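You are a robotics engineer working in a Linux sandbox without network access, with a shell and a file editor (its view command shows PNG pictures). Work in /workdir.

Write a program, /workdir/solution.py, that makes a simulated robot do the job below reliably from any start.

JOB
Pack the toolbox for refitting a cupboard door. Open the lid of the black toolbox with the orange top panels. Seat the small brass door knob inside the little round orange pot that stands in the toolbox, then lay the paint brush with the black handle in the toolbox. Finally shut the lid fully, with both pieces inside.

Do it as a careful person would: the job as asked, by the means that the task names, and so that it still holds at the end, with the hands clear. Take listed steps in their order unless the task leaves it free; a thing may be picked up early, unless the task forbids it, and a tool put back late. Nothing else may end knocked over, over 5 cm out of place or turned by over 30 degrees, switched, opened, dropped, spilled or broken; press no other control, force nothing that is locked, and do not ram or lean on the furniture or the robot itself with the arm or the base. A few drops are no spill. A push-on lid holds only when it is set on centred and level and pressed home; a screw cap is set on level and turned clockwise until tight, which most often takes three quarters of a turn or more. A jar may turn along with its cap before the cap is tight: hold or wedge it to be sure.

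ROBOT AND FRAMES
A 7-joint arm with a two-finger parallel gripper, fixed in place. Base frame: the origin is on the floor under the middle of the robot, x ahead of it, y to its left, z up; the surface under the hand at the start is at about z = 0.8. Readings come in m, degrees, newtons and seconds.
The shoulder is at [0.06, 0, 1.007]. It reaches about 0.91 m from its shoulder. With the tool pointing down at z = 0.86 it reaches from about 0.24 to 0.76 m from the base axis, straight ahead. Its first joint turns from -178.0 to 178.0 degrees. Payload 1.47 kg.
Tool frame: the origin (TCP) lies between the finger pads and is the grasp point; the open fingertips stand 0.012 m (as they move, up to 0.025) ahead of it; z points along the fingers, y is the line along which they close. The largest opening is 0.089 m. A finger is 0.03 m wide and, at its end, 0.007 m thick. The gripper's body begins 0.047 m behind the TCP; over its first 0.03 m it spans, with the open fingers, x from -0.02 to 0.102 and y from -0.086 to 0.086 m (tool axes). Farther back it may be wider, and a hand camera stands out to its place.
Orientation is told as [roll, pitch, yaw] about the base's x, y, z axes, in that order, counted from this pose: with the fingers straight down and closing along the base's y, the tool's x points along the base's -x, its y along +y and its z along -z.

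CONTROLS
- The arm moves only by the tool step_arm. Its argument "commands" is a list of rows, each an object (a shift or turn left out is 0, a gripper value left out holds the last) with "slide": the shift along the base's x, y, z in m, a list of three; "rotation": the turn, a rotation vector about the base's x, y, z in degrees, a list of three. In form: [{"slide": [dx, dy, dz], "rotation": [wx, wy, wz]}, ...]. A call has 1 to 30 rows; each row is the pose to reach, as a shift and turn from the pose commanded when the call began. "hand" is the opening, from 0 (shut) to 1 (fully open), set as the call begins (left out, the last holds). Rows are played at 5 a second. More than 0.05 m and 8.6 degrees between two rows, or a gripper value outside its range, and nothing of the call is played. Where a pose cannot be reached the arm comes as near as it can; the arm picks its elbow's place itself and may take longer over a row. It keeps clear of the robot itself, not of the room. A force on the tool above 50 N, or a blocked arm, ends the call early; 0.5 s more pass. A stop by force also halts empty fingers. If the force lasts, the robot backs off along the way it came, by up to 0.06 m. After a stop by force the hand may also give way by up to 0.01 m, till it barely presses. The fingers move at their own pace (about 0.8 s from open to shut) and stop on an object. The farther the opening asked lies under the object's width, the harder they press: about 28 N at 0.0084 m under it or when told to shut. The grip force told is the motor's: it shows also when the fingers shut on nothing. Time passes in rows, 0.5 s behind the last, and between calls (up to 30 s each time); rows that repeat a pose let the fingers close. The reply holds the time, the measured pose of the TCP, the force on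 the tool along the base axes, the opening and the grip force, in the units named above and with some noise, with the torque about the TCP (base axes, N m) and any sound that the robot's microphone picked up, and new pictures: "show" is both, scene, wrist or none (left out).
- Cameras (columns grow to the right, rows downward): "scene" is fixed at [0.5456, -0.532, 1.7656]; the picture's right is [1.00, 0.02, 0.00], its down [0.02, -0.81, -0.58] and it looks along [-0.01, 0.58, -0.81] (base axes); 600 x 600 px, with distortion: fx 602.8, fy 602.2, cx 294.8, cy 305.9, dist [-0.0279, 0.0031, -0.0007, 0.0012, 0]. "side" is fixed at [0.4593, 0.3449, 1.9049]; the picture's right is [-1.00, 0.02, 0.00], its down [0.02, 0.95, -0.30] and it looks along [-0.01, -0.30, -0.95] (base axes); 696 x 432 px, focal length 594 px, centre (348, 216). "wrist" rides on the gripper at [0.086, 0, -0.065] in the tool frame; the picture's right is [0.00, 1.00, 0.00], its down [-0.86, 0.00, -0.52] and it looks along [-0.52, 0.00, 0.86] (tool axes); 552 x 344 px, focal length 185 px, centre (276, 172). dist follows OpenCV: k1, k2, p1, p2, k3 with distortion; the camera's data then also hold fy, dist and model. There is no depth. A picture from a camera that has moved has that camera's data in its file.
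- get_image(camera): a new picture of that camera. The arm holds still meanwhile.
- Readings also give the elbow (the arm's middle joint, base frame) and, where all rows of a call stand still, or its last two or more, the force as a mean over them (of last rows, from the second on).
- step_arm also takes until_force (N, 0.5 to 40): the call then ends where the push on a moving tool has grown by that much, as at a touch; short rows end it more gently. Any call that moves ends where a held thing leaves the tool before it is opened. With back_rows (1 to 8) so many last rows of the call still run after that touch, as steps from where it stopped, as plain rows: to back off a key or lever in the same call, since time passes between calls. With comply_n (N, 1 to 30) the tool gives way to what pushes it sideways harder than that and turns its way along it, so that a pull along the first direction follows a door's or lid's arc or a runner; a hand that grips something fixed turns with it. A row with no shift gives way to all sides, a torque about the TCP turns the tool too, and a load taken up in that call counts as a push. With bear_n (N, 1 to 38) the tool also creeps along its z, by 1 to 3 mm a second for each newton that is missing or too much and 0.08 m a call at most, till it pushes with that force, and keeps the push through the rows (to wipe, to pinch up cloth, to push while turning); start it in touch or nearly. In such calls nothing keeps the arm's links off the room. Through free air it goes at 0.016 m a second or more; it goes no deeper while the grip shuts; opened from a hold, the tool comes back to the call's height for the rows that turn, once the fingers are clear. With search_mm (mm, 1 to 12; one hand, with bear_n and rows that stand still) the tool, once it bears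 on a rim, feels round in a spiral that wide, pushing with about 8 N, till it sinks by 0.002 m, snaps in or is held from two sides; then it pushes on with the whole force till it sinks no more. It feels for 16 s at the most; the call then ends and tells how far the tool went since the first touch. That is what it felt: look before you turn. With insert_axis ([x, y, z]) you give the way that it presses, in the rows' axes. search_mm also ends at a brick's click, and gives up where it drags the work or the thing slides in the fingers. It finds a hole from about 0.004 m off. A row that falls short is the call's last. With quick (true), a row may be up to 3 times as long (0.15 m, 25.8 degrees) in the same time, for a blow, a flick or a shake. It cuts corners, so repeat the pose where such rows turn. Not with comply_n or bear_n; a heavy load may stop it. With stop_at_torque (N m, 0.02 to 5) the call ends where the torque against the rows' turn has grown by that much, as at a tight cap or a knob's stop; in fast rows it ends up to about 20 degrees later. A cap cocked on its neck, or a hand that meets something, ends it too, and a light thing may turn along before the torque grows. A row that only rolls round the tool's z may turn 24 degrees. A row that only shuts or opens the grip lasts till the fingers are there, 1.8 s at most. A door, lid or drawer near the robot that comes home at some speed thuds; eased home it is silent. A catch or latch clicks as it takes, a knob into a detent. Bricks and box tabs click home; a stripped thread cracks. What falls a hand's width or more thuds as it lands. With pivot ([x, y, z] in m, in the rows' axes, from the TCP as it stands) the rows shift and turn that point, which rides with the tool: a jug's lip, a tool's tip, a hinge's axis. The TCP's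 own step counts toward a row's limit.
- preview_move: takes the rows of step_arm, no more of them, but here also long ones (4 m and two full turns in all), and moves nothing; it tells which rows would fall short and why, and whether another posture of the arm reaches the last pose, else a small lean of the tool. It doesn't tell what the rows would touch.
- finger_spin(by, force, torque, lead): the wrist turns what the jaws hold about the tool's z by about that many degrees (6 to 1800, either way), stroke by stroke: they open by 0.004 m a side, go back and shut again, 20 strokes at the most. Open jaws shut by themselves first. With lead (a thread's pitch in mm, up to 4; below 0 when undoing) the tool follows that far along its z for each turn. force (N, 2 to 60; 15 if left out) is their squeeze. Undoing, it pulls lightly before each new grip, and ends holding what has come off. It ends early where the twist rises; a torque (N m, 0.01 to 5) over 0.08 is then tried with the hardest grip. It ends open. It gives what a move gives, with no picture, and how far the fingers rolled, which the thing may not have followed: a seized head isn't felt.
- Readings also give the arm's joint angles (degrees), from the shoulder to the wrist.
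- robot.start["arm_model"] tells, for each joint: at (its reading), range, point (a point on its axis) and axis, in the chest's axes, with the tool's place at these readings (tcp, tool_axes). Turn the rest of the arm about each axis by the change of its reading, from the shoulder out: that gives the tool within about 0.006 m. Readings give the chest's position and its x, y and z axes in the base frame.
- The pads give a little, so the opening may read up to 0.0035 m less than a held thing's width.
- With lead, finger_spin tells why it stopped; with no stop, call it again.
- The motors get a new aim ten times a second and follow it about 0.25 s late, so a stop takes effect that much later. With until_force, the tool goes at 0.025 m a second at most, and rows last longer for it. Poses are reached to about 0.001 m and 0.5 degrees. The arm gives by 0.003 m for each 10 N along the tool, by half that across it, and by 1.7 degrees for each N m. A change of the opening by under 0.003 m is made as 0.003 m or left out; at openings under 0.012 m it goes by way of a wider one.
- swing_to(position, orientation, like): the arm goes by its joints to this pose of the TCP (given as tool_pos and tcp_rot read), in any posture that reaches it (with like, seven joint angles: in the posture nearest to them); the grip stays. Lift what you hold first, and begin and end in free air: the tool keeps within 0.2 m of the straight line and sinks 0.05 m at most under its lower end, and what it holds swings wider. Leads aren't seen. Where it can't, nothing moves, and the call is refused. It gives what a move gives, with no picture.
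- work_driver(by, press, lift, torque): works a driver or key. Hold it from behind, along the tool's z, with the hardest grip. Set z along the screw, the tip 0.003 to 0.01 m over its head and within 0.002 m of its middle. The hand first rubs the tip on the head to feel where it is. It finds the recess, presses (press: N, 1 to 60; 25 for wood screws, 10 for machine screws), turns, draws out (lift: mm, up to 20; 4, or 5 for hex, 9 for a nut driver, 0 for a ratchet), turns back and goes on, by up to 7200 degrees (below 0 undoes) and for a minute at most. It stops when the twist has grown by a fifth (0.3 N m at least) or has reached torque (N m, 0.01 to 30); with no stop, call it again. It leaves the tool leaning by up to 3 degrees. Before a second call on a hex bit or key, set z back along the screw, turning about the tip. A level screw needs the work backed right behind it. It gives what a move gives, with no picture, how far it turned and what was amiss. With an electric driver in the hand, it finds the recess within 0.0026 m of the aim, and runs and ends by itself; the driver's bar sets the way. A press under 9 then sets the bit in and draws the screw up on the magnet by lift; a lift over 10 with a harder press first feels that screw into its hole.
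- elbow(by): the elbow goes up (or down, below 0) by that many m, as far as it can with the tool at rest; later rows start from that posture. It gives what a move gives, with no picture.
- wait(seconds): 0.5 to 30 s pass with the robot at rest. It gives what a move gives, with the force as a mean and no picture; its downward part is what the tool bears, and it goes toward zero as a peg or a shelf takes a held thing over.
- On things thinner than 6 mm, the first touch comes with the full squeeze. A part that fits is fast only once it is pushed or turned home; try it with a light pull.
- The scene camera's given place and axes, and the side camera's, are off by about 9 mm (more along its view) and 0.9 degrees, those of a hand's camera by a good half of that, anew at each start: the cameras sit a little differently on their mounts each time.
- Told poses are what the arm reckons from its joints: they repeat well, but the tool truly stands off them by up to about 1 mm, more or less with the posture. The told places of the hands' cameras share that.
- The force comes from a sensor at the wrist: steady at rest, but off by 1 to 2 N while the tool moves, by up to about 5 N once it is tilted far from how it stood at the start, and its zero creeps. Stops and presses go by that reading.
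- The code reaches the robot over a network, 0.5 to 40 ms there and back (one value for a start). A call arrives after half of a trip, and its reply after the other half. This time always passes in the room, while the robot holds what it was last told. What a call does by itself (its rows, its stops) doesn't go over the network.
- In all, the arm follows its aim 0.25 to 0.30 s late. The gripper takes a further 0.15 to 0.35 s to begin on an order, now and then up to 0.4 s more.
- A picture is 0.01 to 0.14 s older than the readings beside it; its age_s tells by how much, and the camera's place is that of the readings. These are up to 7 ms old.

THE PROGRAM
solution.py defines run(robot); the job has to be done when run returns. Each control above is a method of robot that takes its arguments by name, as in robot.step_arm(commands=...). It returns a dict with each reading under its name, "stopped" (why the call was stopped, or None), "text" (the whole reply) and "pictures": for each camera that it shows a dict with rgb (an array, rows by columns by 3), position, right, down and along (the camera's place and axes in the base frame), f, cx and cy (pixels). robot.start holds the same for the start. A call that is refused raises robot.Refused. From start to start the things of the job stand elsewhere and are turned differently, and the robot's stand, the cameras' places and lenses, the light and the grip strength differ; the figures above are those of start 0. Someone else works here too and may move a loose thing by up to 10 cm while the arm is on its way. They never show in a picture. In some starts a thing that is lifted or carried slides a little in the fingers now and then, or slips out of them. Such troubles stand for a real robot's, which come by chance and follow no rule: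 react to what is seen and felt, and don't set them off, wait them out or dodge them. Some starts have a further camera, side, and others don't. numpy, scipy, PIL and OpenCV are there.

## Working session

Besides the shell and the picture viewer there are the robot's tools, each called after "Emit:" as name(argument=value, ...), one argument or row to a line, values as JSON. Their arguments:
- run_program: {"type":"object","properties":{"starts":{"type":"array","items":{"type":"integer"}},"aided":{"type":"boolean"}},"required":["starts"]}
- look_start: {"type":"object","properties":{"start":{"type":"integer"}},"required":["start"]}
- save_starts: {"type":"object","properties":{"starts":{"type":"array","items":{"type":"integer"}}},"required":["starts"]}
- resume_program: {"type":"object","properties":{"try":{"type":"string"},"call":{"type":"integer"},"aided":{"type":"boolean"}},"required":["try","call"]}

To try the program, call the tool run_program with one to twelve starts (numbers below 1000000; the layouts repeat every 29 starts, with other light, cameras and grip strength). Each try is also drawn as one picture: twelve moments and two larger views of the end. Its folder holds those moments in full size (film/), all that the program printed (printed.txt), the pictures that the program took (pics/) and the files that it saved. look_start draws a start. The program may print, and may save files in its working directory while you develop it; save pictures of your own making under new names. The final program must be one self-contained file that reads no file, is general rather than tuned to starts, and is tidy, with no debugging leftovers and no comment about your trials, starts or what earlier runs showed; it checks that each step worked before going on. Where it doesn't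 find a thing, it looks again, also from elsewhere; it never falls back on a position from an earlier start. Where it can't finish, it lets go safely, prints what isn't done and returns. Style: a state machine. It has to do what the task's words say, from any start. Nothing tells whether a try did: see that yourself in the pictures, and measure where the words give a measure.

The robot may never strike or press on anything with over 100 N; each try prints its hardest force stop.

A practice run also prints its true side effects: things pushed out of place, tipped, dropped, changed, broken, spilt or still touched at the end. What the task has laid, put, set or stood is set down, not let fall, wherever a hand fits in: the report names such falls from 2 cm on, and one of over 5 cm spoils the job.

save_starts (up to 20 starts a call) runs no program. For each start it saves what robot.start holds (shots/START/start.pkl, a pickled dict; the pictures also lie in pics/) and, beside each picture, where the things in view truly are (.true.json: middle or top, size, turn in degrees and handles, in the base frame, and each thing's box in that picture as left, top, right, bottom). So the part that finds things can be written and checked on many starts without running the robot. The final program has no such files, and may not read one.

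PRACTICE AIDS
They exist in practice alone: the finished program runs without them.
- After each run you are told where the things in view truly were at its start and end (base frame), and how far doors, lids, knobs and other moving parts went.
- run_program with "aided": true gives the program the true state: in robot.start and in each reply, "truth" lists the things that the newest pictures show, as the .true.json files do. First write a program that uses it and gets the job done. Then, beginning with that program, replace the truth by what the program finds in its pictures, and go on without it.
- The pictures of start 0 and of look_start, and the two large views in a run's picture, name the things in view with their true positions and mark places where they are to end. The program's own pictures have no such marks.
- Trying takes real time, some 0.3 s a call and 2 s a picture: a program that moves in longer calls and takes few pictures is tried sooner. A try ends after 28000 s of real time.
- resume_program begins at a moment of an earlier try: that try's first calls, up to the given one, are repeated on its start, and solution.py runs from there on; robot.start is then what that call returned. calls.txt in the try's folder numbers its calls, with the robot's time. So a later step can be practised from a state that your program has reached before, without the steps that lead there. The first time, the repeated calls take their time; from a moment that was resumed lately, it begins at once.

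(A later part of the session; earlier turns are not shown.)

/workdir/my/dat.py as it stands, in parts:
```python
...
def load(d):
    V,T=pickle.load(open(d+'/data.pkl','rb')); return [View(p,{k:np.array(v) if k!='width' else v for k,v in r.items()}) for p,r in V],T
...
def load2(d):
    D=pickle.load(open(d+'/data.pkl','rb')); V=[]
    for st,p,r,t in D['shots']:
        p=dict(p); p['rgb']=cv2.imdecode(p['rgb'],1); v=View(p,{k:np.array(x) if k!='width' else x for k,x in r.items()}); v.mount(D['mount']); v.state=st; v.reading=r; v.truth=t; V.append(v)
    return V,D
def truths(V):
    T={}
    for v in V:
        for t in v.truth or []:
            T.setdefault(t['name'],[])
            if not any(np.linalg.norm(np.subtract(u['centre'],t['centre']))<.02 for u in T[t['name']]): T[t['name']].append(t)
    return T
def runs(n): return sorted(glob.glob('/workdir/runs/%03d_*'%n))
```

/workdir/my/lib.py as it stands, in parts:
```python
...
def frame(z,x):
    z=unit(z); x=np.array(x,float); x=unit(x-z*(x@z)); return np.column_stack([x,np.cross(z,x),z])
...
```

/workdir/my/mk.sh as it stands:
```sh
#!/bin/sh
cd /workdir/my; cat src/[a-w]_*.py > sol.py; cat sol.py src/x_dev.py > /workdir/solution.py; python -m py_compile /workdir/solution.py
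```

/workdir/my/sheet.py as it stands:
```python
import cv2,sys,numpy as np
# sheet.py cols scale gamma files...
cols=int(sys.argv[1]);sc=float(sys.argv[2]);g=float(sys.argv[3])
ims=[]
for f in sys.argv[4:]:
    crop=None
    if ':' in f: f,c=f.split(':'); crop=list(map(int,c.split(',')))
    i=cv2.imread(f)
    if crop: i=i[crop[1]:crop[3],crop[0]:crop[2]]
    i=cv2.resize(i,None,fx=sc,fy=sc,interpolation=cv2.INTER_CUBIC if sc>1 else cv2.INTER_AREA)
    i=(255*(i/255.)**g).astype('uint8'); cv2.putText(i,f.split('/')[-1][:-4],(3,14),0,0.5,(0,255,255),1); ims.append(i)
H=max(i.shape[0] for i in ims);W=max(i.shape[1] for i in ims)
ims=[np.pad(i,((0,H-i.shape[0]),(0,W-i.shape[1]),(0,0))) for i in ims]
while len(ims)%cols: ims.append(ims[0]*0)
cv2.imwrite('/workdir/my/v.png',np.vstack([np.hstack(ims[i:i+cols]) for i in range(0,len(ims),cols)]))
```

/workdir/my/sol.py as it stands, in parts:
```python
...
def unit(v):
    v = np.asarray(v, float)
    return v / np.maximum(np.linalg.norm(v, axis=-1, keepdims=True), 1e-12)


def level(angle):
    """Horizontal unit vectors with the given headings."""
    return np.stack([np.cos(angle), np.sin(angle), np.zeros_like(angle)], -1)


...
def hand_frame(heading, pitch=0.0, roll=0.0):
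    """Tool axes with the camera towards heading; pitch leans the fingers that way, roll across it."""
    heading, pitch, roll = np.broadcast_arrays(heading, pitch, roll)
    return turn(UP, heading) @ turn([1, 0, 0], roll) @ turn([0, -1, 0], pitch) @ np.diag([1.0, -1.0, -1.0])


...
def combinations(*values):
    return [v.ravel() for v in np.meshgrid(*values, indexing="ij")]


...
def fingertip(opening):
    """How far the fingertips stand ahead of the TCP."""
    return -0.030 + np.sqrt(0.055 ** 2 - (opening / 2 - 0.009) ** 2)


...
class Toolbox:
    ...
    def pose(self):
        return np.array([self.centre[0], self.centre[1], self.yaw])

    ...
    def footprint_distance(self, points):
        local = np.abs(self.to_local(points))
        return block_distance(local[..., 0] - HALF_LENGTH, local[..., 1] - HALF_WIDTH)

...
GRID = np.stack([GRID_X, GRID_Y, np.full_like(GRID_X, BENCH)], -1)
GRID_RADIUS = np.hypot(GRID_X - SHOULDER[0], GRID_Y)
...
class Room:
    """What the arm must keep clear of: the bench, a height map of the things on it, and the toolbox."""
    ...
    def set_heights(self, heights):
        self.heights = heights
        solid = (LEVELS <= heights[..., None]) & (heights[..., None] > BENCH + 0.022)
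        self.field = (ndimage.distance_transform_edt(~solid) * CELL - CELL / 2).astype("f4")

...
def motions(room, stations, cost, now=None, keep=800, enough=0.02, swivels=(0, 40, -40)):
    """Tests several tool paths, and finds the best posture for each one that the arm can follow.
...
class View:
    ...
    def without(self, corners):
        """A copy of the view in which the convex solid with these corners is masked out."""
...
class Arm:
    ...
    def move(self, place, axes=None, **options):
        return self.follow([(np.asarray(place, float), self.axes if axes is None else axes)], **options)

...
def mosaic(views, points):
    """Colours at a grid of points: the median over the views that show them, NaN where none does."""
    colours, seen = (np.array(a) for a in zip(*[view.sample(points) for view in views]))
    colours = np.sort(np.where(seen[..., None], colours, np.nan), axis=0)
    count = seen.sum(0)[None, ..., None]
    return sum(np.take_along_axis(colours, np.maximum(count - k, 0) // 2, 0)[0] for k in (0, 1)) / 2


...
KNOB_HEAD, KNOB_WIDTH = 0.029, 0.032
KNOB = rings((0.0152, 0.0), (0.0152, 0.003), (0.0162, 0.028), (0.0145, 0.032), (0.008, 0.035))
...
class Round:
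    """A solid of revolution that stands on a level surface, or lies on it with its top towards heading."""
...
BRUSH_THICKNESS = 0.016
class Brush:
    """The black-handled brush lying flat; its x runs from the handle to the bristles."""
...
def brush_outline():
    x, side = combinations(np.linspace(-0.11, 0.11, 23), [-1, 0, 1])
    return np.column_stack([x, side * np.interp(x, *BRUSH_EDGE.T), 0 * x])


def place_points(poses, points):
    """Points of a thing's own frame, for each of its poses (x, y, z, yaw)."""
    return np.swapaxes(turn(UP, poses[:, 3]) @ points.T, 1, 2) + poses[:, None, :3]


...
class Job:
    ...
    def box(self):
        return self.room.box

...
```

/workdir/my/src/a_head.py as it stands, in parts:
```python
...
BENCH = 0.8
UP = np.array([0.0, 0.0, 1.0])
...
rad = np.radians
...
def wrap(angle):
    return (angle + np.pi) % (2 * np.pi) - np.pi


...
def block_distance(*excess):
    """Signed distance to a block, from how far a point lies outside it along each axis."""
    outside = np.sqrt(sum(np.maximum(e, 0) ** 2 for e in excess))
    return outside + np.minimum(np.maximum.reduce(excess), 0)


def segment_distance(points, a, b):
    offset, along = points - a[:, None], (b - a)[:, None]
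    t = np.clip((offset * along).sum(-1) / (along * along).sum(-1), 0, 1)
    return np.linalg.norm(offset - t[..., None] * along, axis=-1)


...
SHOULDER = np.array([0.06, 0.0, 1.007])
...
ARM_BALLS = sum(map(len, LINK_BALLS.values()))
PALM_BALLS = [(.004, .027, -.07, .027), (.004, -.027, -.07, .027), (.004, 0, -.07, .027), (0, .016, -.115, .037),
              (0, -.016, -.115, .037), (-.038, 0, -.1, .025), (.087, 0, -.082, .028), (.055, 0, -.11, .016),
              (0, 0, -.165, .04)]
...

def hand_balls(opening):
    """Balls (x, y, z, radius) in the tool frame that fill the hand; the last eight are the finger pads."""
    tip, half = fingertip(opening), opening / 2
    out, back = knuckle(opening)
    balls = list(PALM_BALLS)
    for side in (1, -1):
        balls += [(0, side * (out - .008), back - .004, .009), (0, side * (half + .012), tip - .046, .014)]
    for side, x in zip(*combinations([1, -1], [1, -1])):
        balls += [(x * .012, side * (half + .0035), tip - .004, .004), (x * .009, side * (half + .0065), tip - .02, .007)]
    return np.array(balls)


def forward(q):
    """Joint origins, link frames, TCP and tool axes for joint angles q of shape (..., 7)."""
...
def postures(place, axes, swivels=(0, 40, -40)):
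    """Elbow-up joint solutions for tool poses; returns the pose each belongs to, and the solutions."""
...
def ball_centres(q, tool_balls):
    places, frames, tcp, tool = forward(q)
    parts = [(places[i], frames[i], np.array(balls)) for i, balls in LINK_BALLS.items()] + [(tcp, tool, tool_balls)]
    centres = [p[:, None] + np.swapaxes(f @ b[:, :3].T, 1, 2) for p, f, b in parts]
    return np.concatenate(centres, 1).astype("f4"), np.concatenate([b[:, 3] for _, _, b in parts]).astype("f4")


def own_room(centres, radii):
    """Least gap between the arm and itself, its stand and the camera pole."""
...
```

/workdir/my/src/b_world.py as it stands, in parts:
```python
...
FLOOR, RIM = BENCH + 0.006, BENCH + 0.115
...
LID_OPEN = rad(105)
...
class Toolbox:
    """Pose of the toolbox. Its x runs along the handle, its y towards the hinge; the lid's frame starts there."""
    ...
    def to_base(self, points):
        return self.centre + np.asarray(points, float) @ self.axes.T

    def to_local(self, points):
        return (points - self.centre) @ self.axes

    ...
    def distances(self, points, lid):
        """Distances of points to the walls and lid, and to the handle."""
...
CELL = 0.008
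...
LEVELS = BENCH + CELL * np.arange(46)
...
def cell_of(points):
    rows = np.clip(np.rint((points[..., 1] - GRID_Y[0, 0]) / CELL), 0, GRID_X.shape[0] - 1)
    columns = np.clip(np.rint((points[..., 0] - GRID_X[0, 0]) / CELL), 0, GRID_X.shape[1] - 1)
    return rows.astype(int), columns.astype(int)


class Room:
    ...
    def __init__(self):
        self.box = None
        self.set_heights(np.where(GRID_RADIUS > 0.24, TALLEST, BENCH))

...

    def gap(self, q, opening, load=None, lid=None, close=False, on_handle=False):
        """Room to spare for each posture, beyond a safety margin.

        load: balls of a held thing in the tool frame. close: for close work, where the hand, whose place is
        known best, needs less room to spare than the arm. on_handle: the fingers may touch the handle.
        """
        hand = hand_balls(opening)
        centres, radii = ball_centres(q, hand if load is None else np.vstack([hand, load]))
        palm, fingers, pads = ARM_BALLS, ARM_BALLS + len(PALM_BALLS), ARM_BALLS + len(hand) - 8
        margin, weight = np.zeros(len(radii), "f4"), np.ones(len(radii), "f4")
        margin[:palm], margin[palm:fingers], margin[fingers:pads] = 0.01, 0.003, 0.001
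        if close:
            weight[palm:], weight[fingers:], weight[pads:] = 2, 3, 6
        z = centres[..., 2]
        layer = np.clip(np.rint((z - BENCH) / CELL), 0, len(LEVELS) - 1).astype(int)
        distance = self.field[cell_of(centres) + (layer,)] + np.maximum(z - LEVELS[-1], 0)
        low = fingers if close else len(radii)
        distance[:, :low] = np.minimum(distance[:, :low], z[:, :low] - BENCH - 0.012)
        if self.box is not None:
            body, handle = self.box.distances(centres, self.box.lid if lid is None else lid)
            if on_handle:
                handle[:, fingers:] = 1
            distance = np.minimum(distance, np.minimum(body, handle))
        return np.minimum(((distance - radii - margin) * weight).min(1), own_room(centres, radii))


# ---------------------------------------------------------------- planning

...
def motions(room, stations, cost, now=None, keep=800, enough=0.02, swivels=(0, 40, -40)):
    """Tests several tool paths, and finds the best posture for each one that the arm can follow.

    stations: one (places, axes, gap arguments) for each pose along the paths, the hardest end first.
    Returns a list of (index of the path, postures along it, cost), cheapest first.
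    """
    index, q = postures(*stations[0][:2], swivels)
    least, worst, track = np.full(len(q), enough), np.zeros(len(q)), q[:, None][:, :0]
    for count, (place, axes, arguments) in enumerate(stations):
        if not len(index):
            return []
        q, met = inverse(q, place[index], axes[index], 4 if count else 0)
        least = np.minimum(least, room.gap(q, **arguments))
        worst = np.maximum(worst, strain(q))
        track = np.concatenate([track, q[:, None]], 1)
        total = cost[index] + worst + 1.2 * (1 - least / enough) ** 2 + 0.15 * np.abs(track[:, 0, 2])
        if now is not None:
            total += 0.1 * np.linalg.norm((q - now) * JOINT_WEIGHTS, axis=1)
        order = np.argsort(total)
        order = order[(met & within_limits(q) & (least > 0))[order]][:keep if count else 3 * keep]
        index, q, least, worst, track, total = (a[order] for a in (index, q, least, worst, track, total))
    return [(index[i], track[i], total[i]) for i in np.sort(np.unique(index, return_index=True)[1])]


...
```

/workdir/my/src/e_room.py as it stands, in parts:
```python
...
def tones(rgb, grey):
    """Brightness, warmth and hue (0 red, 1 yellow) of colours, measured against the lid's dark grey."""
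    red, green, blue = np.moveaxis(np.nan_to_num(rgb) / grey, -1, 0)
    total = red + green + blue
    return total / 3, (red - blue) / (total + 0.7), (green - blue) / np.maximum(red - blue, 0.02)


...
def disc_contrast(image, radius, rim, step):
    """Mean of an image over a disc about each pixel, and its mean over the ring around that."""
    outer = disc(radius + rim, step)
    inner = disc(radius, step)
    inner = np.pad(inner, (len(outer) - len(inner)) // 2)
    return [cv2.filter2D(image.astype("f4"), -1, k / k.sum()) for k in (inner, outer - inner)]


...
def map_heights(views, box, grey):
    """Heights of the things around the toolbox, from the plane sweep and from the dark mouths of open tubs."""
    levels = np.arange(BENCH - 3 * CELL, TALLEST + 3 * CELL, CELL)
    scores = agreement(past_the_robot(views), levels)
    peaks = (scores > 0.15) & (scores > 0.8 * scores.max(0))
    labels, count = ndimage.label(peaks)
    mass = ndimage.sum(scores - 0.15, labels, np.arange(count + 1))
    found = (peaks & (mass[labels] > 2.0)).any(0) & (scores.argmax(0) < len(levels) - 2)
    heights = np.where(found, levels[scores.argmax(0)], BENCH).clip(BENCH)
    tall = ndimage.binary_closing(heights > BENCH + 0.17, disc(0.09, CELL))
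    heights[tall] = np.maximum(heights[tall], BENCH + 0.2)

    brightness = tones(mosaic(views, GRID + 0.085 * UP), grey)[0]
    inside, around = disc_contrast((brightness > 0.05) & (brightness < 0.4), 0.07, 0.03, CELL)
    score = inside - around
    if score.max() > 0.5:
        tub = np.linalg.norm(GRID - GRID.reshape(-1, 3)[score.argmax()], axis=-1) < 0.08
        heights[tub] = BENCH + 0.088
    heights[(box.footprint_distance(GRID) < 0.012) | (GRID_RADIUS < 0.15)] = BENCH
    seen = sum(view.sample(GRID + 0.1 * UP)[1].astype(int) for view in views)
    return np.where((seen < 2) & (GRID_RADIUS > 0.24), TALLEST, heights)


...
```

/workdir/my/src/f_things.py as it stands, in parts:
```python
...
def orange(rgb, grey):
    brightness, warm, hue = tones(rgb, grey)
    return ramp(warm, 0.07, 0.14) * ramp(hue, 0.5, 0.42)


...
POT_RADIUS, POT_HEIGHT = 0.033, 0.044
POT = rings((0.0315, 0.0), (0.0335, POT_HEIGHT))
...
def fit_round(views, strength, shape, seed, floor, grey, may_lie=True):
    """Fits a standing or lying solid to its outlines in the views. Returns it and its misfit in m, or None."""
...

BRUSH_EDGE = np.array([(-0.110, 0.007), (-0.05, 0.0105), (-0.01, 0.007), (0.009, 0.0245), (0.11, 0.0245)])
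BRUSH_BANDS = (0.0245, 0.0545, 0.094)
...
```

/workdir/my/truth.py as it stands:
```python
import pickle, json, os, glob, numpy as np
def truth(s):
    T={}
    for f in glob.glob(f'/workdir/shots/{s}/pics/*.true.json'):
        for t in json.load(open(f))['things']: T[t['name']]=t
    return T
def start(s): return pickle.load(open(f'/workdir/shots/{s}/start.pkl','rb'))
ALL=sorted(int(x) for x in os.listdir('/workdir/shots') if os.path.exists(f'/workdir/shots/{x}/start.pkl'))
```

View /workdir/my/v.png

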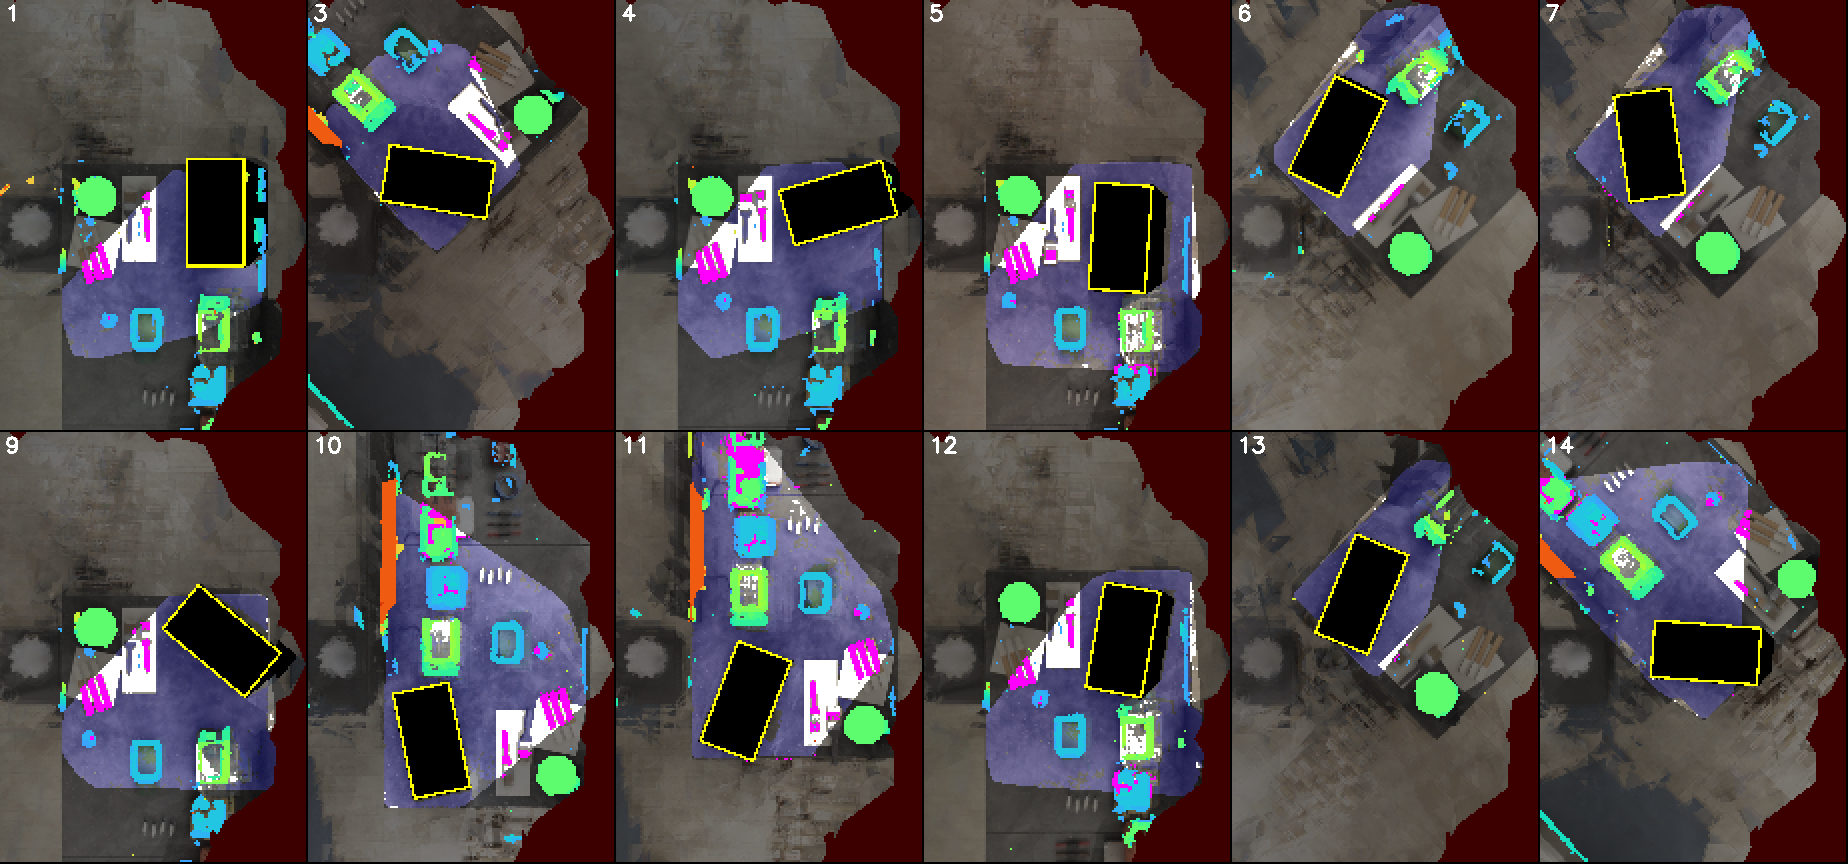

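```bash
cd /workdir/my; python - <<'E'
s=open('src/e_room.py').read()
s=s.replace('''    heights = np.where(found, levels[scores.argmax(0)], BENCH).clip(BENCH)
''','''    heights = np.where(found, levels[scores.argmax(0)], BENCH).clip(BENCH)
    labels, _ = ndimage.label(ndimage.binary_dilation(heights > BENCH + 0.022))
    heights[np.bincount(labels.ravel())[labels] < 28] = BENCH
''')
open('src/e_room.py','w').write(s)

s=open('src/b_world.py').read()
a=s.index("    def gap(self"); b=s.index("# ---------------------------------------------------------------- planning")
s=s[:a]+'''    def contents_distance(self, local):
        """Distances of rows of points, in the box's frame, to the things that lie in the box."""
        distance = np.ones(local.shape[:-1])
        for a, b, radius, top in self.contents:
            distance = np.minimum(distance, block_distance(segment_distance(local, a[None], b[None]) - radius,
                                                           local[..., 2] - top))
        return distance

    def spare(self, centres, radii, arm_balls, lid=None, close=False, on_handle=False):
        """Room to spare for rows of balls (the arm's, the hand's, then a load's), beyond a safety margin.

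        close: for close work, where the hand, whose place is known best, needs less room to spare than the arm.
        on_handle: the fingers may touch the handle.
        """
        palm, fingers, pads = arm_balls, arm_balls + len(PALM_BALLS), arm_balls + len(PALM_BALLS) + 4
        margin, weight = np.zeros(len(radii), "f4"), np.ones(len(radii), "f4")
        margin[:palm], margin[palm:fingers], margin[fingers:pads] = 0.01, 0.003, 0.001
        if close:
            weight[palm:], weight[fingers:], weight[pads:] = 2, 3, 6
        z = centres[..., 2]
        layer = np.clip(np.rint((z - BENCH) / CELL), 0, len(LEVELS) - 1).astype(int)
        distance = self.field[cell_of(centres) + (layer,)] + np.maximum(z - LEVELS[-1], 0)
        low = fingers if close else len(radii)
        distance[:, :low] = np.minimum(distance[:, :low], z[:, :low] - BENCH - 0.012)
        if self.box is not None:
            body, handle = self.box.distances(centres, self.box.lid if lid is None else lid)
            if on_handle:
                handle[:, fingers:] = 1
            else:
                body[:, palm:] = np.minimum(body[:, palm:], self.contents_distance(self.box.to_local(centres[:, palm:])))
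            distance = np.minimum(distance, np.minimum(body, handle))
        return ((distance - radii - margin) * weight).min(1)

    def hand_gap(self, place, axes, opening, load=None, **options):
        balls = hand_balls(opening, load)
        return self.spare(place[:, None] + np.swapaxes(axes @ balls[:, :3].T, 1, 2), balls[:, 3], 0, **options)

    def gap(self, q, opening, load=None, **options):
        """Room to spare for each posture of the arm; load holds the balls of a held thing in the tool frame."""
        centres, radii = ball_centres(q, hand_balls(opening, load))
        return np.minimum(self.spare(centres, radii, ARM_BALLS, **options), own_room(centres, radii))


'''+s[b:]
s=s.replace('''        self.box = None
        self.set_heights''','''        self.box, self.contents = None, []
        self.set_heights''')
s=s.replace('''    index, q = postures(*stations[0][:2], swivels)
''','''    hopeful = np.argsort(cost)
    for place, axes, arguments in stations:
        if len(hopeful):
            hopeful = hopeful[room.hand_gap(place[hopeful], axes[hopeful], **arguments) > 0]
    hopeful = hopeful[np.linalg.norm(stations[0][0][hopeful] - 0.2468 * stations[0][1][hopeful, :, 2] - SHOULDER, axis=1) < 0.73]
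    hopeful = hopeful[:3 * keep]
    if not len(hopeful):
        return []
    index, q = postures(stations[0][0][hopeful], stations[0][1][hopeful], swivels)
    index = hopeful[index]
''')
open('src/b_world.py','w').write(s)

s=open('src/a_head.py').read()
s=s.replace('''def hand_balls(opening):
    """Balls (x, y, z, radius) in the tool frame that fill the hand; the last eight are the finger pads."""''','''def hand_balls(opening, load=None):
    """Balls (x, y, z, radius) in the tool frame that fill the palm, the finger links, the pads and the load."""''').replace('''    return np.array(balls)


def forward''','''    return np.array(balls) if load is None else np.vstack([balls, load])


def forward''')
open('src/a_head.py','w').write(s)

s=open('src/f_things.py').read()
s=s.replace('''BRUSH_EDGE =''','''def floor_points(box, height, step=0.002):
    x, y = np.meshgrid(np.arange(-0.194, 0.195, step), np.arange(-0.094, 0.095, step))
    return box.to_base(np.stack([x, y, np.full_like(x, height)], -1))


def find_pot(views, box, grey):
    """The orange pot in the open toolbox, standing or lying; None if it does not show."""
    points = floor_points(box, FLOOR + POT_HEIGHT / 2)
    share = disc_contrast(orange(mosaic(views, points), grey), 0.028, 0.01, 0.002)[0]
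    if share.max() < 0.55:
        return None
    fitted = fit_round(views, orange, POT, points[share > 0.95 * share.max()].mean(0), FLOOR, grey)
    return fitted[0] if fitted and fitted[1] < 0.004 else None


def find_contents(views, box, pot, grey):
    """The pot and the tool beside it as solids (end, end, radius, top) in the box's frame."""
    ends = box.to_local(pot.points()).reshape(2, -1, 3).mean(1)
    solids = [(ends[0], ends[1] + 0.05 * UP * pot.upright, POT_RADIUS + 0.001, pot.points()[:, 2].max())]
    middle = pot.points().mean(0)
    points = floor_points(box, FLOOR + 0.016)
    colours = mosaic([view.without(middle + 1.25 * (pot.points() - middle)) for view in views], points)
    local = box.to_local(points)
    coloured = local[ndimage.binary_opening(orange(colours, grey) > 0.5, np.ones((3, 3)))]
    if len(coloured) < 20:
        return solids
    centre = coloured.mean(0)
    along = np.linalg.svd(coloured - centre, full_matrices=False)[2][0]
    first, last = np.percentile((coloured - centre) @ along, [0.5, 99.5])
    solids.append((centre + (first + 0.012) * along, centre + (last - 0.011) * along, 0.0165, RIM))
    brightness = tones(colours, grey)[0]
    shiny = local[brightness > 1.35 * ndimage.median_filter(brightness, 15) + 0.1] - centre
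    reach = shiny[np.abs(shiny @ np.cross(UP, along)) < 0.007] @ along
    side = 1 if (reach > last + 0.01).sum() > (reach < first - 0.01).sum() else -1
    return solids + [(centre, centre + side * 0.15 * along, 0.004, RIM)]


BRUSH_EDGE =''')
open('src/f_things.py','w').write(s)
E
./mk.sh; cat > t16.py <<'E'
from dat import *
for d in runs(16):
    V,D=load2(d); box=Toolbox(*D['box'],LID_OPEN); I=[v for v in V if v.state=='inspect']; T=truths(I); t=time.time()
    if not I: continue
    pot=find_pot(I,box,D['grey']); C=find_contents(I,box,pot,D['grey']); sd=T['cross screwdriver'][0]
    one=[find_pot([v],box,D['grey']) for v in I]
    e=lambda p: None if p is None else (np.round(1000*(p.place-T['back box'][0]['centre'])[:2],1),p.upright)
    print(d[-2:],e(pot),[e(p) for p in one],'|',*[np.round(1000*np.r_[c[0][:2],c[1][:2]]) for c in C[1:]],np.round(1000*box.to_local(np.array(sd['centre']))),round(np.degrees(wrap(rad(sd['yaw'])-box.yaw))),'%.1f'%(time.time()-t))
print(sd)
E
python t16.py | sed 's/array//g' | tr -s ' '
```

```text
59 (([-0.3, -1.4]), True) [(([-1.9, 1.3]), True), (([-0.3, -1.4]), True)] | [-168. 8. -77. 7.] [-123. 8. 27. 6.] [-70. 8. 821.] 0 0.3
61 (([0.8, 3.4]), True) [(([2.7, 3.7]), True), (([0.1, 3.2]), True)] | [-164. -0. -77. 1.] [-119. 0. 31. 2.] [-70. -0. 821.] 0 0.3
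62 (([-1.8, 1.5]), True) [(([-2.5, 1.9]), True), (([-1.4, 1.1]), True)] | [-164. -2. -77. -1.] [-119. -1. 31. -1.] [-69. 1. 821.] 0 0.3
63 (([-1.5, -0. ]), True) [None, (([-1.4, -0.1]), True)] | [-162. 1. -79. 0.] [-120. 0. 30. -0.] [-70. 1. 821.] 0 0.2
64 (([-1.7, -1.6]), True) [(([-0.6, -3.6]), True), (([-1.7, -1.6]), True)] | [-170. -0. -77. 0.] [-124. -0. 26. 0.] [-69. -0. 821.] 0 0.2
65 (([-2.2, -2.2]), True) [(([-1.2, -4.5]), True), (([-2.5, -1.2]), True)] | [-164. 0. -81. -1.] [-121. -0. 29. -2.] [-71. 0. 821.] 1 0.3
67 (([ 1. , -2.3]), True) [None, (([ 1. , -2.3]), True)] | [-168. 1. -81. 0.] [-124. 0. 26. -1.] [-71. 1. 821.] 0 0.2
68 (([ 0.1, -0.5]), True) [(([-1.4, 3. ]), True), (([ 0.4, -1.4]), True)] | [-170. 1. -79. 0.] [-126. 1. 24. -0.] [-70. -0. 821.] 0 0.3
70 (([-1.3, 1.3]), True) [(([-1.7, 1.5]), True), (([-1.1, 1.3]), True)] | [-164. 1. -77. -0.] [-119. 0. 31. -1.] [-69. 1. 821.] 0 0.3
71 (([-1.8, -1.4]), True) [(([ 0.8, -4. ]), True), (([-1.7, -1.3]), True)] | [-172. -0. -77. -0.] [-125. -0. 25. -0.] [-70. 0. 821.] 0 0.2
72 (([-2. , -0.5]), True) [(([2.3, 2.4]), True), (([-2. , -0.5]), True)] | [-164. 1. -81. 0.] [-121. 1. 29. -1.] [-70. 1. 821.] 0 0.2
{'name': 'cross screwdriver', 'centre': [0.53, -0.026, 0.821], 'size': [0.204, 0.034, 0.031], 'yaw': 4.0, 'tilt': 0, 'foot_top_z': [0.806, 0.837], 'handles': [[0.474, -0.03, 0.821]]}
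```

```bash
cd /workdir/my; cat >> src/h_plan.py <<'E'


# ---------------------------------------------------------------- ways to pick and place

KNOB_OPENING, KNOB_RELEASE, KNOB_DEPTH = 0.056, 0.038, 0.007
BRUSH_OPENING, BRUSH_RELEASE, BRUSH_WIDTH = 0.034, 0.027, 0.021
PITCHES = rad([-42, -30, -20, -10, 0, 10, 20, 30, 42, 54, 64])
BRUSH_GRIPS = np.array([-0.035, -0.06, -0.085])


class Move:
    """A planned reach: the tool's pose at the thing, the pose above it, and the arm's posture there."""

    def __init__(self, stations, index, track, cost, **details):
        self.place, self.axes = (part[index] for part in stations[0][:2])
        self.above, self.posture, self.cost = stations[-1][0][index], track[-1], cost
        self.__dict__.update({name: values[index] for name, values in details.items()})


def reaches(room, place, axes, opening, lift, cost, now, **details):
    """The straight reaches down to these tool poses that the arm can make, cheapest first."""
    arguments = {"opening": opening, "close": True}
    stations = [(place + share * lift, axes, arguments) for share in (0, 0.45, 1)]
    return [Move(stations, *found, **details) for found in motions(room, stations, cost, now)]


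def tip_drop(axes, opening):
    """How far the lowest corner of the fingertips lies below their middle."""
    return 0.015 * np.abs(axes[..., 2, 0]) + (opening / 2 + 0.007) * np.abs(axes[..., 2, 1])


def pick_lift(room, point, axes):
    if room.box.footprint_distance(point) < 0:
        return 0.14 * UP
    return 0.09 * unit(1.5 * UP - axes[..., 2])


def mismatch_cost(places, pitch, weight):
    """Cost of the best of these ways to set a thing down, for each pitch of the hand that it is picked with."""
    if not places:
        return np.full(np.shape(pitch), 9.0)
    costs, pitches = np.array([(move.cost, move.pitch) for move in places]).T
    return (costs + weight * (pitches - pitch[:, None]) ** 2).min(1)


def knob_picks(room, knob, now, places):
    heading, pitch = combinations(rad(np.arange(0, 360, 15)), PITCHES)
    axes = hand_frame(heading, pitch)
    place = knob.place + KNOB_HEAD * UP - (fingertip(KNOB_WIDTH) - KNOB_DEPTH) * axes[..., 2]
    cost = 0.5 * pitch ** 2 + 0.3 * np.maximum(-pitch, 0) + mismatch_cost(places, pitch, 2.0)
    return reaches(room, place, axes, KNOB_OPENING, pick_lift(room, knob.place, axes), cost, now, pitch=pitch)


def knob_places(room, pot, now=None, held=None):
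    """Ways to hold the knob in the pot's mouth; held is the pitch of the hand that picked it."""
    heading, pitch, roll = combinations(room.box.yaw + rad(np.arange(0, 360, 15)), PITCHES, rad([0, -10, 10, -20, 20]))
    axes = hand_frame(heading, pitch, roll)
    tilt = 0 * pitch if held is None else pitch - held
    middle = 0.011 * hand_frame(heading, tilt, roll)[..., 2] - KNOB_DEPTH * axes[..., 2]
    tips = pot.place - middle * [1, 1, 0] + (POT_HEIGHT + 0.002 + tip_drop(axes, KNOB_RELEASE))[:, None] * UP
    cost = 1.5 * pitch ** 2 + 5 * roll ** 2 + 2 * tilt ** 2
    return reaches(room, tips - fingertip(KNOB_WIDTH) * axes[..., 2], axes, KNOB_RELEASE, 0.125 * UP, cost, now, pitch=pitch)


def brush_picks(room, brush, now, places):
    grip, side, pitch, roll = combinations(BRUSH_GRIPS, [0, np.pi], PITCHES, rad([0, -8, 8, -16, 16, -24, 24, -32, 32]))
    axes = hand_frame(brush.yaw + side, pitch, roll)
    depth = (BRUSH_THICKNESS / 2 - 0.001 - tip_drop(axes, BRUSH_RELEASE)) / -axes[:, 2, 2]
    point = brush.place + grip[:, None] * brush.axes[:, 0] + BRUSH_THICKNESS / 2 * UP
    place = point - (fingertip(BRUSH_WIDTH) - depth)[:, None] * axes[..., 2]
    cost = 0.8 * pitch ** 2 + 8 * roll ** 2 + 8 * (BRUSH_GRIPS[0] - grip)
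    for chosen in ((grip == g) & (side == s) for g, s in zip(*combinations(BRUSH_GRIPS, [0, np.pi]))):
        fitting = [move for move in places if (move.grip, move.side) == (grip[chosen][0], side[chosen][0])]
        cost[chosen] += mismatch_cost(fitting, pitch[chosen], 8.0)
    return reaches(room, place, axes, BRUSH_OPENING, pick_lift(room, brush.place, axes), cost, now,
                   grip=grip, side=side, pitch=pitch, depth=depth)


def brush_beds(room):
    """Poses (x, y, z, yaw) in the box's frame where the brush lies free on the floor, and their room to spare."""
    beds = np.column_stack(combinations(np.arange(-0.075, 0.076, 0.025), np.arange(-0.064, 0.065, 0.004), [FLOOR],
                                        rad(np.add.outer([0, 180], [0, -7, 7, -15, 15, -25, 25]))))
    points = place_points(beds, brush_outline() + 0.015 * UP)
    walls = np.minimum(0.196 - np.abs(points[..., 0]) - 0.008, 0.096 - np.abs(points[..., 1]))
    spare = np.minimum(walls, room.contents_distance(points)).min(1)
    return beds[spare > 0.005], spare[spare > 0.005]


def brush_places(room, grip, side, pitches, depth, now=None, held=None):
    """Ways to lay the brush on the box's floor with a given grip; held is the pitch of the hand that picked it."""
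    beds, spare = brush_beds(room)
    bed, pitch, roll = combinations(np.arange(len(beds)), pitches, rad([0, -7, 7, -14, 14, -21, 21]))
    yaw, tilt = room.box.yaw + beds[bed, 3], 0 * pitch if held is None else pitch - held
    axes = hand_frame(yaw + side, pitch, roll)
    height = np.maximum(BRUSH_THICKNESS / 2 + 0.02 * np.abs(roll), tip_drop(axes, BRUSH_RELEASE) - depth * axes[:, 2, 2])
    point = room.box.to_base(beds[bed, :3]) + grip * level(yaw) + height[:, None] * UP
    place = point - (fingertip(BRUSH_WIDTH) - depth) * axes[..., 2]
    cost = 0.5 * pitch ** 2 + 3 * roll ** 2 + 8 * tilt ** 2 + 1.5 * (1 - np.minimum(spare[bed] / 0.018, 1)) ** 2
    return reaches(room, place, axes, BRUSH_RELEASE, 0.145 * UP, cost, now, pitch=pitch, grip=grip + 0 * pitch,
                   side=side + 0 * pitch, bed=beds[bed])
E
./mk.sh; cat > lay.py <<'E'
from dat import *
import truth
def contents(box):
    pot=Round(POT,box.to_base([.125,-.004,FLOOR]))
    A=np.array
    return pot,[(A([.125,-.004,.806]),A([.125,-.004,.9]),.034,.85),(A([-.166,0,.822]),A([-.078,0,.822]),.0165,RIM),(A([-.12,0,.822]),A([.028,0,.822]),.004,RIM)]
DATA={}
for d in sorted(glob.glob('/workdir/runs/01[6-9]_*')): DATA.setdefault(int(d.split('start')[1])%29,d)
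def layout(s):
    T=truth.truth(s); tb=T['toolbox']; box=Toolbox(*tb['centre'][:2],rad(tb['yaw'])); room=Room(); room.box=box
    knob=Round(KNOB,[*T['cupboard knob']['centre'][:2],BENCH])
    import json
    B=[t for f in glob.glob(f'/workdir/shots/{s}/pics/*.true.json') for t in json.load(open(f))['things'] if t['name']=='paint brush'][0]
    brush=Brush([*B['centre'][:2],BENCH],rad(B['yaw']))
    if s in DATA:
        h=pickle.load(open(DATA[s]+'/data.pkl','rb'))['bench']['heights'].copy(); h[np.linalg.norm(GRID-knob.place,axis=-1)<.04]=BENCH
    else: h=np.where(GRID_RADIUS>1.4,.9,BENCH)
    room.set_heights(h)
    return room,knob,brush
E
cat > t17.py <<'E'
from lay import *
dg=lambda x:int(round(np.degrees(x)))
for s in (map(int,sys.argv[1:]) if sys.argv[1:] else range(29)):
    room,knob,brush=layout(s); box=room.box; box.lid=LID_OPEN; pot,room.contents=contents(box); t=time.time()
    KP=knob_places(room,pot); K=knob_picks(room,knob,None,KP); o='%2d%s '%(s,'m' if s in DATA else ' ')
    o+='knob pick '+('NONE' if not K else 'p%d c%.1f'%(dg(K[0].pitch),K[0].cost))
    KP=knob_places(room,pot,None,K[0].pitch if K else 0); o+=' place '+('NONE' if not KP else 'p%d tilt %d c%.1f'%(dg(KP[0].pitch),dg(np.arccos(-KP[0].axes[2,2])),KP[0].cost)); t1=time.time()-t
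    B=brush_picks(room,brush,None,[])
    o+=' | brush pick '+('NONE' if not B else 'g%.3f s%d p%d r%d d%.4f c%.1f'%(B[0].grip,dg(B[0].side),dg(B[0].pitch),dg(np.arcsin(B[0].axes[2,1])),B[0].depth,B[0].cost-9))
    if B:
        b=B[0]; P=brush_places(room,b.grip,b.side,b.pitch+rad([0,-10,10,-20,20]),b.depth,None,b.pitch)
        o+=' place '+('NONE' if not P else 'bed %s %d p%d r%d c%.1f'%(np.round(P[0].bed[:2]*1000),dg(P[0].bed[3]),dg(P[0].pitch),dg(np.arcsin(P[0].axes[2,1])),P[0].cost))
    print(o,'%.1f %.1fs'%(t1,time.time()-t),flush=True)
E
python t17.py
```

```text
 0  knob pick p10 c0.1 place p10 tilt 10 c0.1 | brush pick g-0.035 s180 p0 r0 d0.0070 c0.0 place bed [-25. -48.] 187 p0 r14 c0.5 0.3 0.5s
 1m knob pick p0 c9.0 place NONE | brush pick g-0.035 s180 p10 r0 d0.0045 c0.0 place NONE 0.1 0.2s
 2  knob pick p42 c0.9 place p20 tilt 20 c0.5 | brush pick g-0.035 s180 p0 r0 d0.0070 c0.0 place bed [-25.  48.] 173 p0 r-14 c0.5 0.2 0.5s
 3m knob pick p30 c0.7 place p20 tilt 20 c0.2 | brush pick g-0.035 s0 p10 r16 d-0.0012 c1.2 place bed [-50.  48.] 0 p10 r-14 c0.4 0.3 0.5s
 4m knob pick p10 c0.1 place p10 tilt 10 c0.1 | brush pick g-0.035 s180 p10 r0 d0.0045 c0.0 place bed [50. 52.] 7 p20 r21 c1.3 0.2 0.3s
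 5m knob pick p0 c9.0 place NONE | brush pick g-0.060 s0 p10 r0 d0.0045 c0.3 place NONE 0.2 0.3s
 6m knob pick p30 c0.8 place p20 tilt 20 c0.2 | brush pick g-0.035 s0 p10 r0 d0.0045 c0.2 place bed [ 0. 48.] 7 p10 r-14 c0.6 0.3 0.5s
 7m knob pick p54 c1.8 place p30 tilt 30 c0.8 | brush pick g-0.035 s180 p20 r0 d0.0020 c0.1 place bed [-25.  44.] 0 p20 r14 c0.4 0.3 0.6s
 8  knob pick p42 c0.7 place p20 tilt 20 c0.5 | brush pick g-0.035 s180 p0 r0 d0.0070 c0.0 place bed [-25. -48.] 187 p0 r14 c0.5 0.3 0.6s
 9m knob pick p0 c9.0 place NONE | brush pick g-0.035 s0 p0 r0 d0.0070 c0.0 place bed [-50. -48.] 0 p10 r14 c1.4 0.1 0.3s
10m knob pick p30 c0.4 place p20 tilt 20 c0.2 | brush pick g-0.035 s0 p20 r16 d-0.0040 c0.7 place bed [-25. -44.] 187 p20 r-7 c0.5 0.2 0.4s
11m knob pick NONE place p0 tilt 0 c0.1 | brush pick NONE 0.3 0.3s
12m knob pick p20 c1.9 place p30 tilt 31 c1.7 | brush pick g-0.035 s0 p20 r-8 d-0.0010 c0.3 place NONE 0.2 0.3s
13m knob pick NONE place p0 tilt 0 c0.1 | brush pick g-0.060 s0 p30 r-8 d-0.0038 c0.6 place bed [-25.  48.] 173 p30 r7 c0.6 0.3 0.4s
14m knob pick p42 c0.7 place p20 tilt 20 c0.5 | brush pick g-0.060 s180 p-30 r-16 d-0.0070 c1.2 place bed [-50.  48.] 173 p-20 r-7 c0.7 0.2 0.4s
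15  knob pick p20 c0.2 place p10 tilt 10 c0.1 | brush pick g-0.035 s0 p0 r0 d0.0070 c0.0 place bed [-25.  48.] 173 p0 r14 c0.5 0.3 0.6s
16  knob pick p42 c0.9 place p20 tilt 20 c0.5 | brush pick g-0.035 s180 p10 r0 d0.0045 c0.1 place bed [-25.  52.] 0 p10 r21 c0.4 0.3 0.6s
17  knob pick p54 c1.3 place p30 tilt 30 c0.8 | brush pick g-0.035 s0 p0 r0 d0.0070 c0.0 place bed [-25. -48.] 187 p0 r-14 c0.5 0.3 0.6s
18  knob pick p20 c0.3 place p10 tilt 10 c0.1 | brush pick g-0.085 s0 p54 r32 d-0.0284 c4.7 place bed [-50.  48.] 173 p34 r7 c1.5 0.3 0.4s
19  knob pick p30 c0.5 place p20 tilt 20 c0.2 | brush pick NONE 0.3 0.3s
20  knob pick p42 c0.7 place p20 tilt 20 c0.5 | brush pick g-0.035 s0 p0 r0 d0.0070 c0.0 place bed [-25. -48.] 187 p0 r-14 c0.5 0.3 0.6s
21  knob pick p10 c0.1 place p10 tilt 10 c0.1 | brush pick g-0.035 s180 p0 r0 d0.0070 c0.0 place bed [-25.  48.] 173 p0 r-14 c0.5 0.3 0.5s
22  knob pick p54 c1.5 place p30 tilt 30 c0.8 | brush pick g-0.035 s0 p0 r0 d0.0070 c0.0 place bed [-25. -48.] 187 p0 r-14 c0.5 0.3 0.6s
23  knob pick p30 c0.4 place p20 tilt 20 c0.2 | brush pick g-0.035 s180 p-30 r-8 d-0.0038 c0.6 place bed [-25.  44.] 173 p-20 r-7 c0.7 0.3 0.5s
24  knob pick p10 c9.0 place NONE | brush pick g-0.035 s0 p0 r0 d0.0070 c0.0 place NONE 0.1 0.3s
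25  knob pick p30 c0.4 place p20 tilt 20 c0.2 | brush pick g-0.035 s180 p10 r16 d-0.0012 c0.8 place bed [-25.  52.] 0 p10 r21 c0.4 0.2 0.4s
26  knob pick p10 c0.1 place p10 tilt 10 c0.1 | brush pick g-0.035 s180 p0 r0 d0.0070 c0.0 place bed [25. 56.] 180 p-10 r-21 c1.6 0.2 0.4s
27  knob pick p64 c2.8 place p42 tilt 42 c1.1 | brush pick g-0.035 s180 p30 r8 d-0.0038 c0.4 place bed [-50. -52.] 0 p30 r-21 c0.7 0.2 0.5s
28  knob pick p42 c0.9 place p20 tilt 20 c0.5 | brush pick g-0.060 s180 p-30 r-16 d-0.0070 c1.2 place bed [-50. -48.] 187 p-20 r7 c0.7 0.2 0.3s
```

```bash
cd /workdir/my; cat > t18.py <<'E'
from lay import *
dg=lambda x:int(round(np.degrees(x)))
for s in (11,13,18,19,14,28,10,3,25,27,7):
    room,knob,brush=layout(s); box=room.box
    print(s,'box',box.pose()[:2],dg(box.yaw),'knob',knob.place[:2],'r%.3f'%np.hypot(*(knob.place-SHOULDER)[:2]),'brush',brush.place[:2],dg(brush.yaw),'r%.3f'%np.hypot(*(brush.place-SHOULDER)[:2]))
    for name in ('shut','far'):
        if name=='far': room.box=Toolbox(2,2,0)
        K=knob_picks(room,knob,None,[]); B=brush_picks(room,brush,None,[])
        print('    ',name,'knob',('NONE' if not K else 'p%d c%.1f'%(dg(K[0].pitch),K[0].cost-9)),'brush',('NONE' if not B else 'g%.3f s%d p%d r%d d%.4f c%.1f'%(B[0].grip,dg(B[0].side),dg(B[0].pitch),dg(np.arcsin(B[0].axes[2,1])),B[0].depth,B[0].cost-9)))
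E
python t18.py; python sheet.py 4 0.75 0.8 ../shots/{11,13,18,19}/pics/000_scene.png
```

```text
11 box [0.455 0.173] 111 knob [ 0.914 -0.182] r0.873 brush [0.804 0.306] -89 r0.804
     shut knob p54 c0.5 brush NONE
     far knob p54 c0.5 brush g-0.035 s180 p54 r24 d-0.0231 c2.7
13 box [ 0.456 -0.255] -68 knob [ 0.838 -0.188] r0.800 brush [0.687 0.033] -41 r0.628
     shut knob p30 c0.1 brush g-0.060 s180 p-20 r8 d-0.0010 c0.5
     far knob p30 c0.1 brush g-0.060 s180 p-20 r8 d-0.0010 c0.5
18 box [0.438 0.185] 126 knob [ 0.815 -0.212] r0.784 brush [0.795 0.191] 92 r0.759
     shut knob p20 c0.1 brush g-0.035 s180 p-20 r-8 d-0.0010 c0.4
     far knob p20 c0.1 brush g-0.035 s180 p-20 r-8 d-0.0010 c0.4
19 box [0.513 0.119] 84 knob [ 0.819 -0.157] r0.775 brush [0.799 0.287] -85 r0.793
     shut knob p20 c0.1 brush g-0.035 s0 p-20 r-16 d-0.0040 c0.8
     far knob p20 c0.1 brush g-0.035 s0 p-20 r-16 d-0.0040 c0.8
14 box [ 0.6   -0.021] 4 knob [ 0.62  -0.629] r0.842 brush [ 0.839 -0.286] 47 r0.830
     shut knob p42 c0.3 brush g-0.060 s180 p-30 r-16 d-0.0070 c1.2
     far knob p42 c0.3 brush g-0.060 s180 p-30 r-16 d-0.0070 c1.2
28 box [ 0.61  -0.011] 10 knob [ 0.688 -0.605] r0.872 brush [ 0.839 -0.286] 47 r0.830
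     shut knob p42 c0.4 brush g-0.060 s180 p-30 r-16 d-0.0070 c1.2
     far knob p42 c0.4 brush g-0.060 s180 p-30 r-16 d-0.0070 c1.2
10 box [0.43 0.33] 78 knob [ 0.863 -0.028] r0.803 brush [0.806 0.308] 94 r0.807
     shut knob p30 c0.1 brush g-0.035 s180 p-20 r-16 d-0.0040 c0.7
     far knob p30 c0.1 brush g-0.035 s180 p-20 r-16 d-0.0040 c0.7
3 box [ 0.456 -0.179] 10 knob [ 0.441 -0.715] r0.810 brush [ 0.698 -0.427] 47 r0.768
     shut knob p30 c0.1 brush g-0.035 s0 p0 r16 d0.0014 c0.6
     far knob p30 c0.1 brush g-0.035 s0 p0 r16 d0.0014 c0.6
25 box [ 0.591 -0.15 ] 41 knob [ 0.561 -0.648] r0.819 brush [ 0.677 -0.475] -124 r0.779
     shut knob p30 c0.1 brush g-0.035 s0 p0 r-16 d0.0014 c0.6
     far knob p30 c0.1 brush g-0.035 s0 p0 r-16 d0.0014 c0.6
27 box [ 0.118 -0.526] -93 knob [ 0.345 -0.676] r0.734 brush [ 0.395 -0.459] 92 r0.568
     shut knob p10 c0.0 brush g-0.035 s180 p0 r0 d0.0070 c0.0
     far knob p10 c0.0 brush g-0.035 s0 p0 r0 d0.0070 c0.0
7 box [ 0.377 -0.323] -98 knob [ 0.814 -0.298] r0.811 brush [ 0.604 -0.045] 137 r0.546
     shut knob p30 c0.1 brush g-0.035 s180 p0 r0 d0.0070 c0.0
     far knob p30 c0.1 brush g-0.035 s180 p0 r0 d0.0070 c0.0
```

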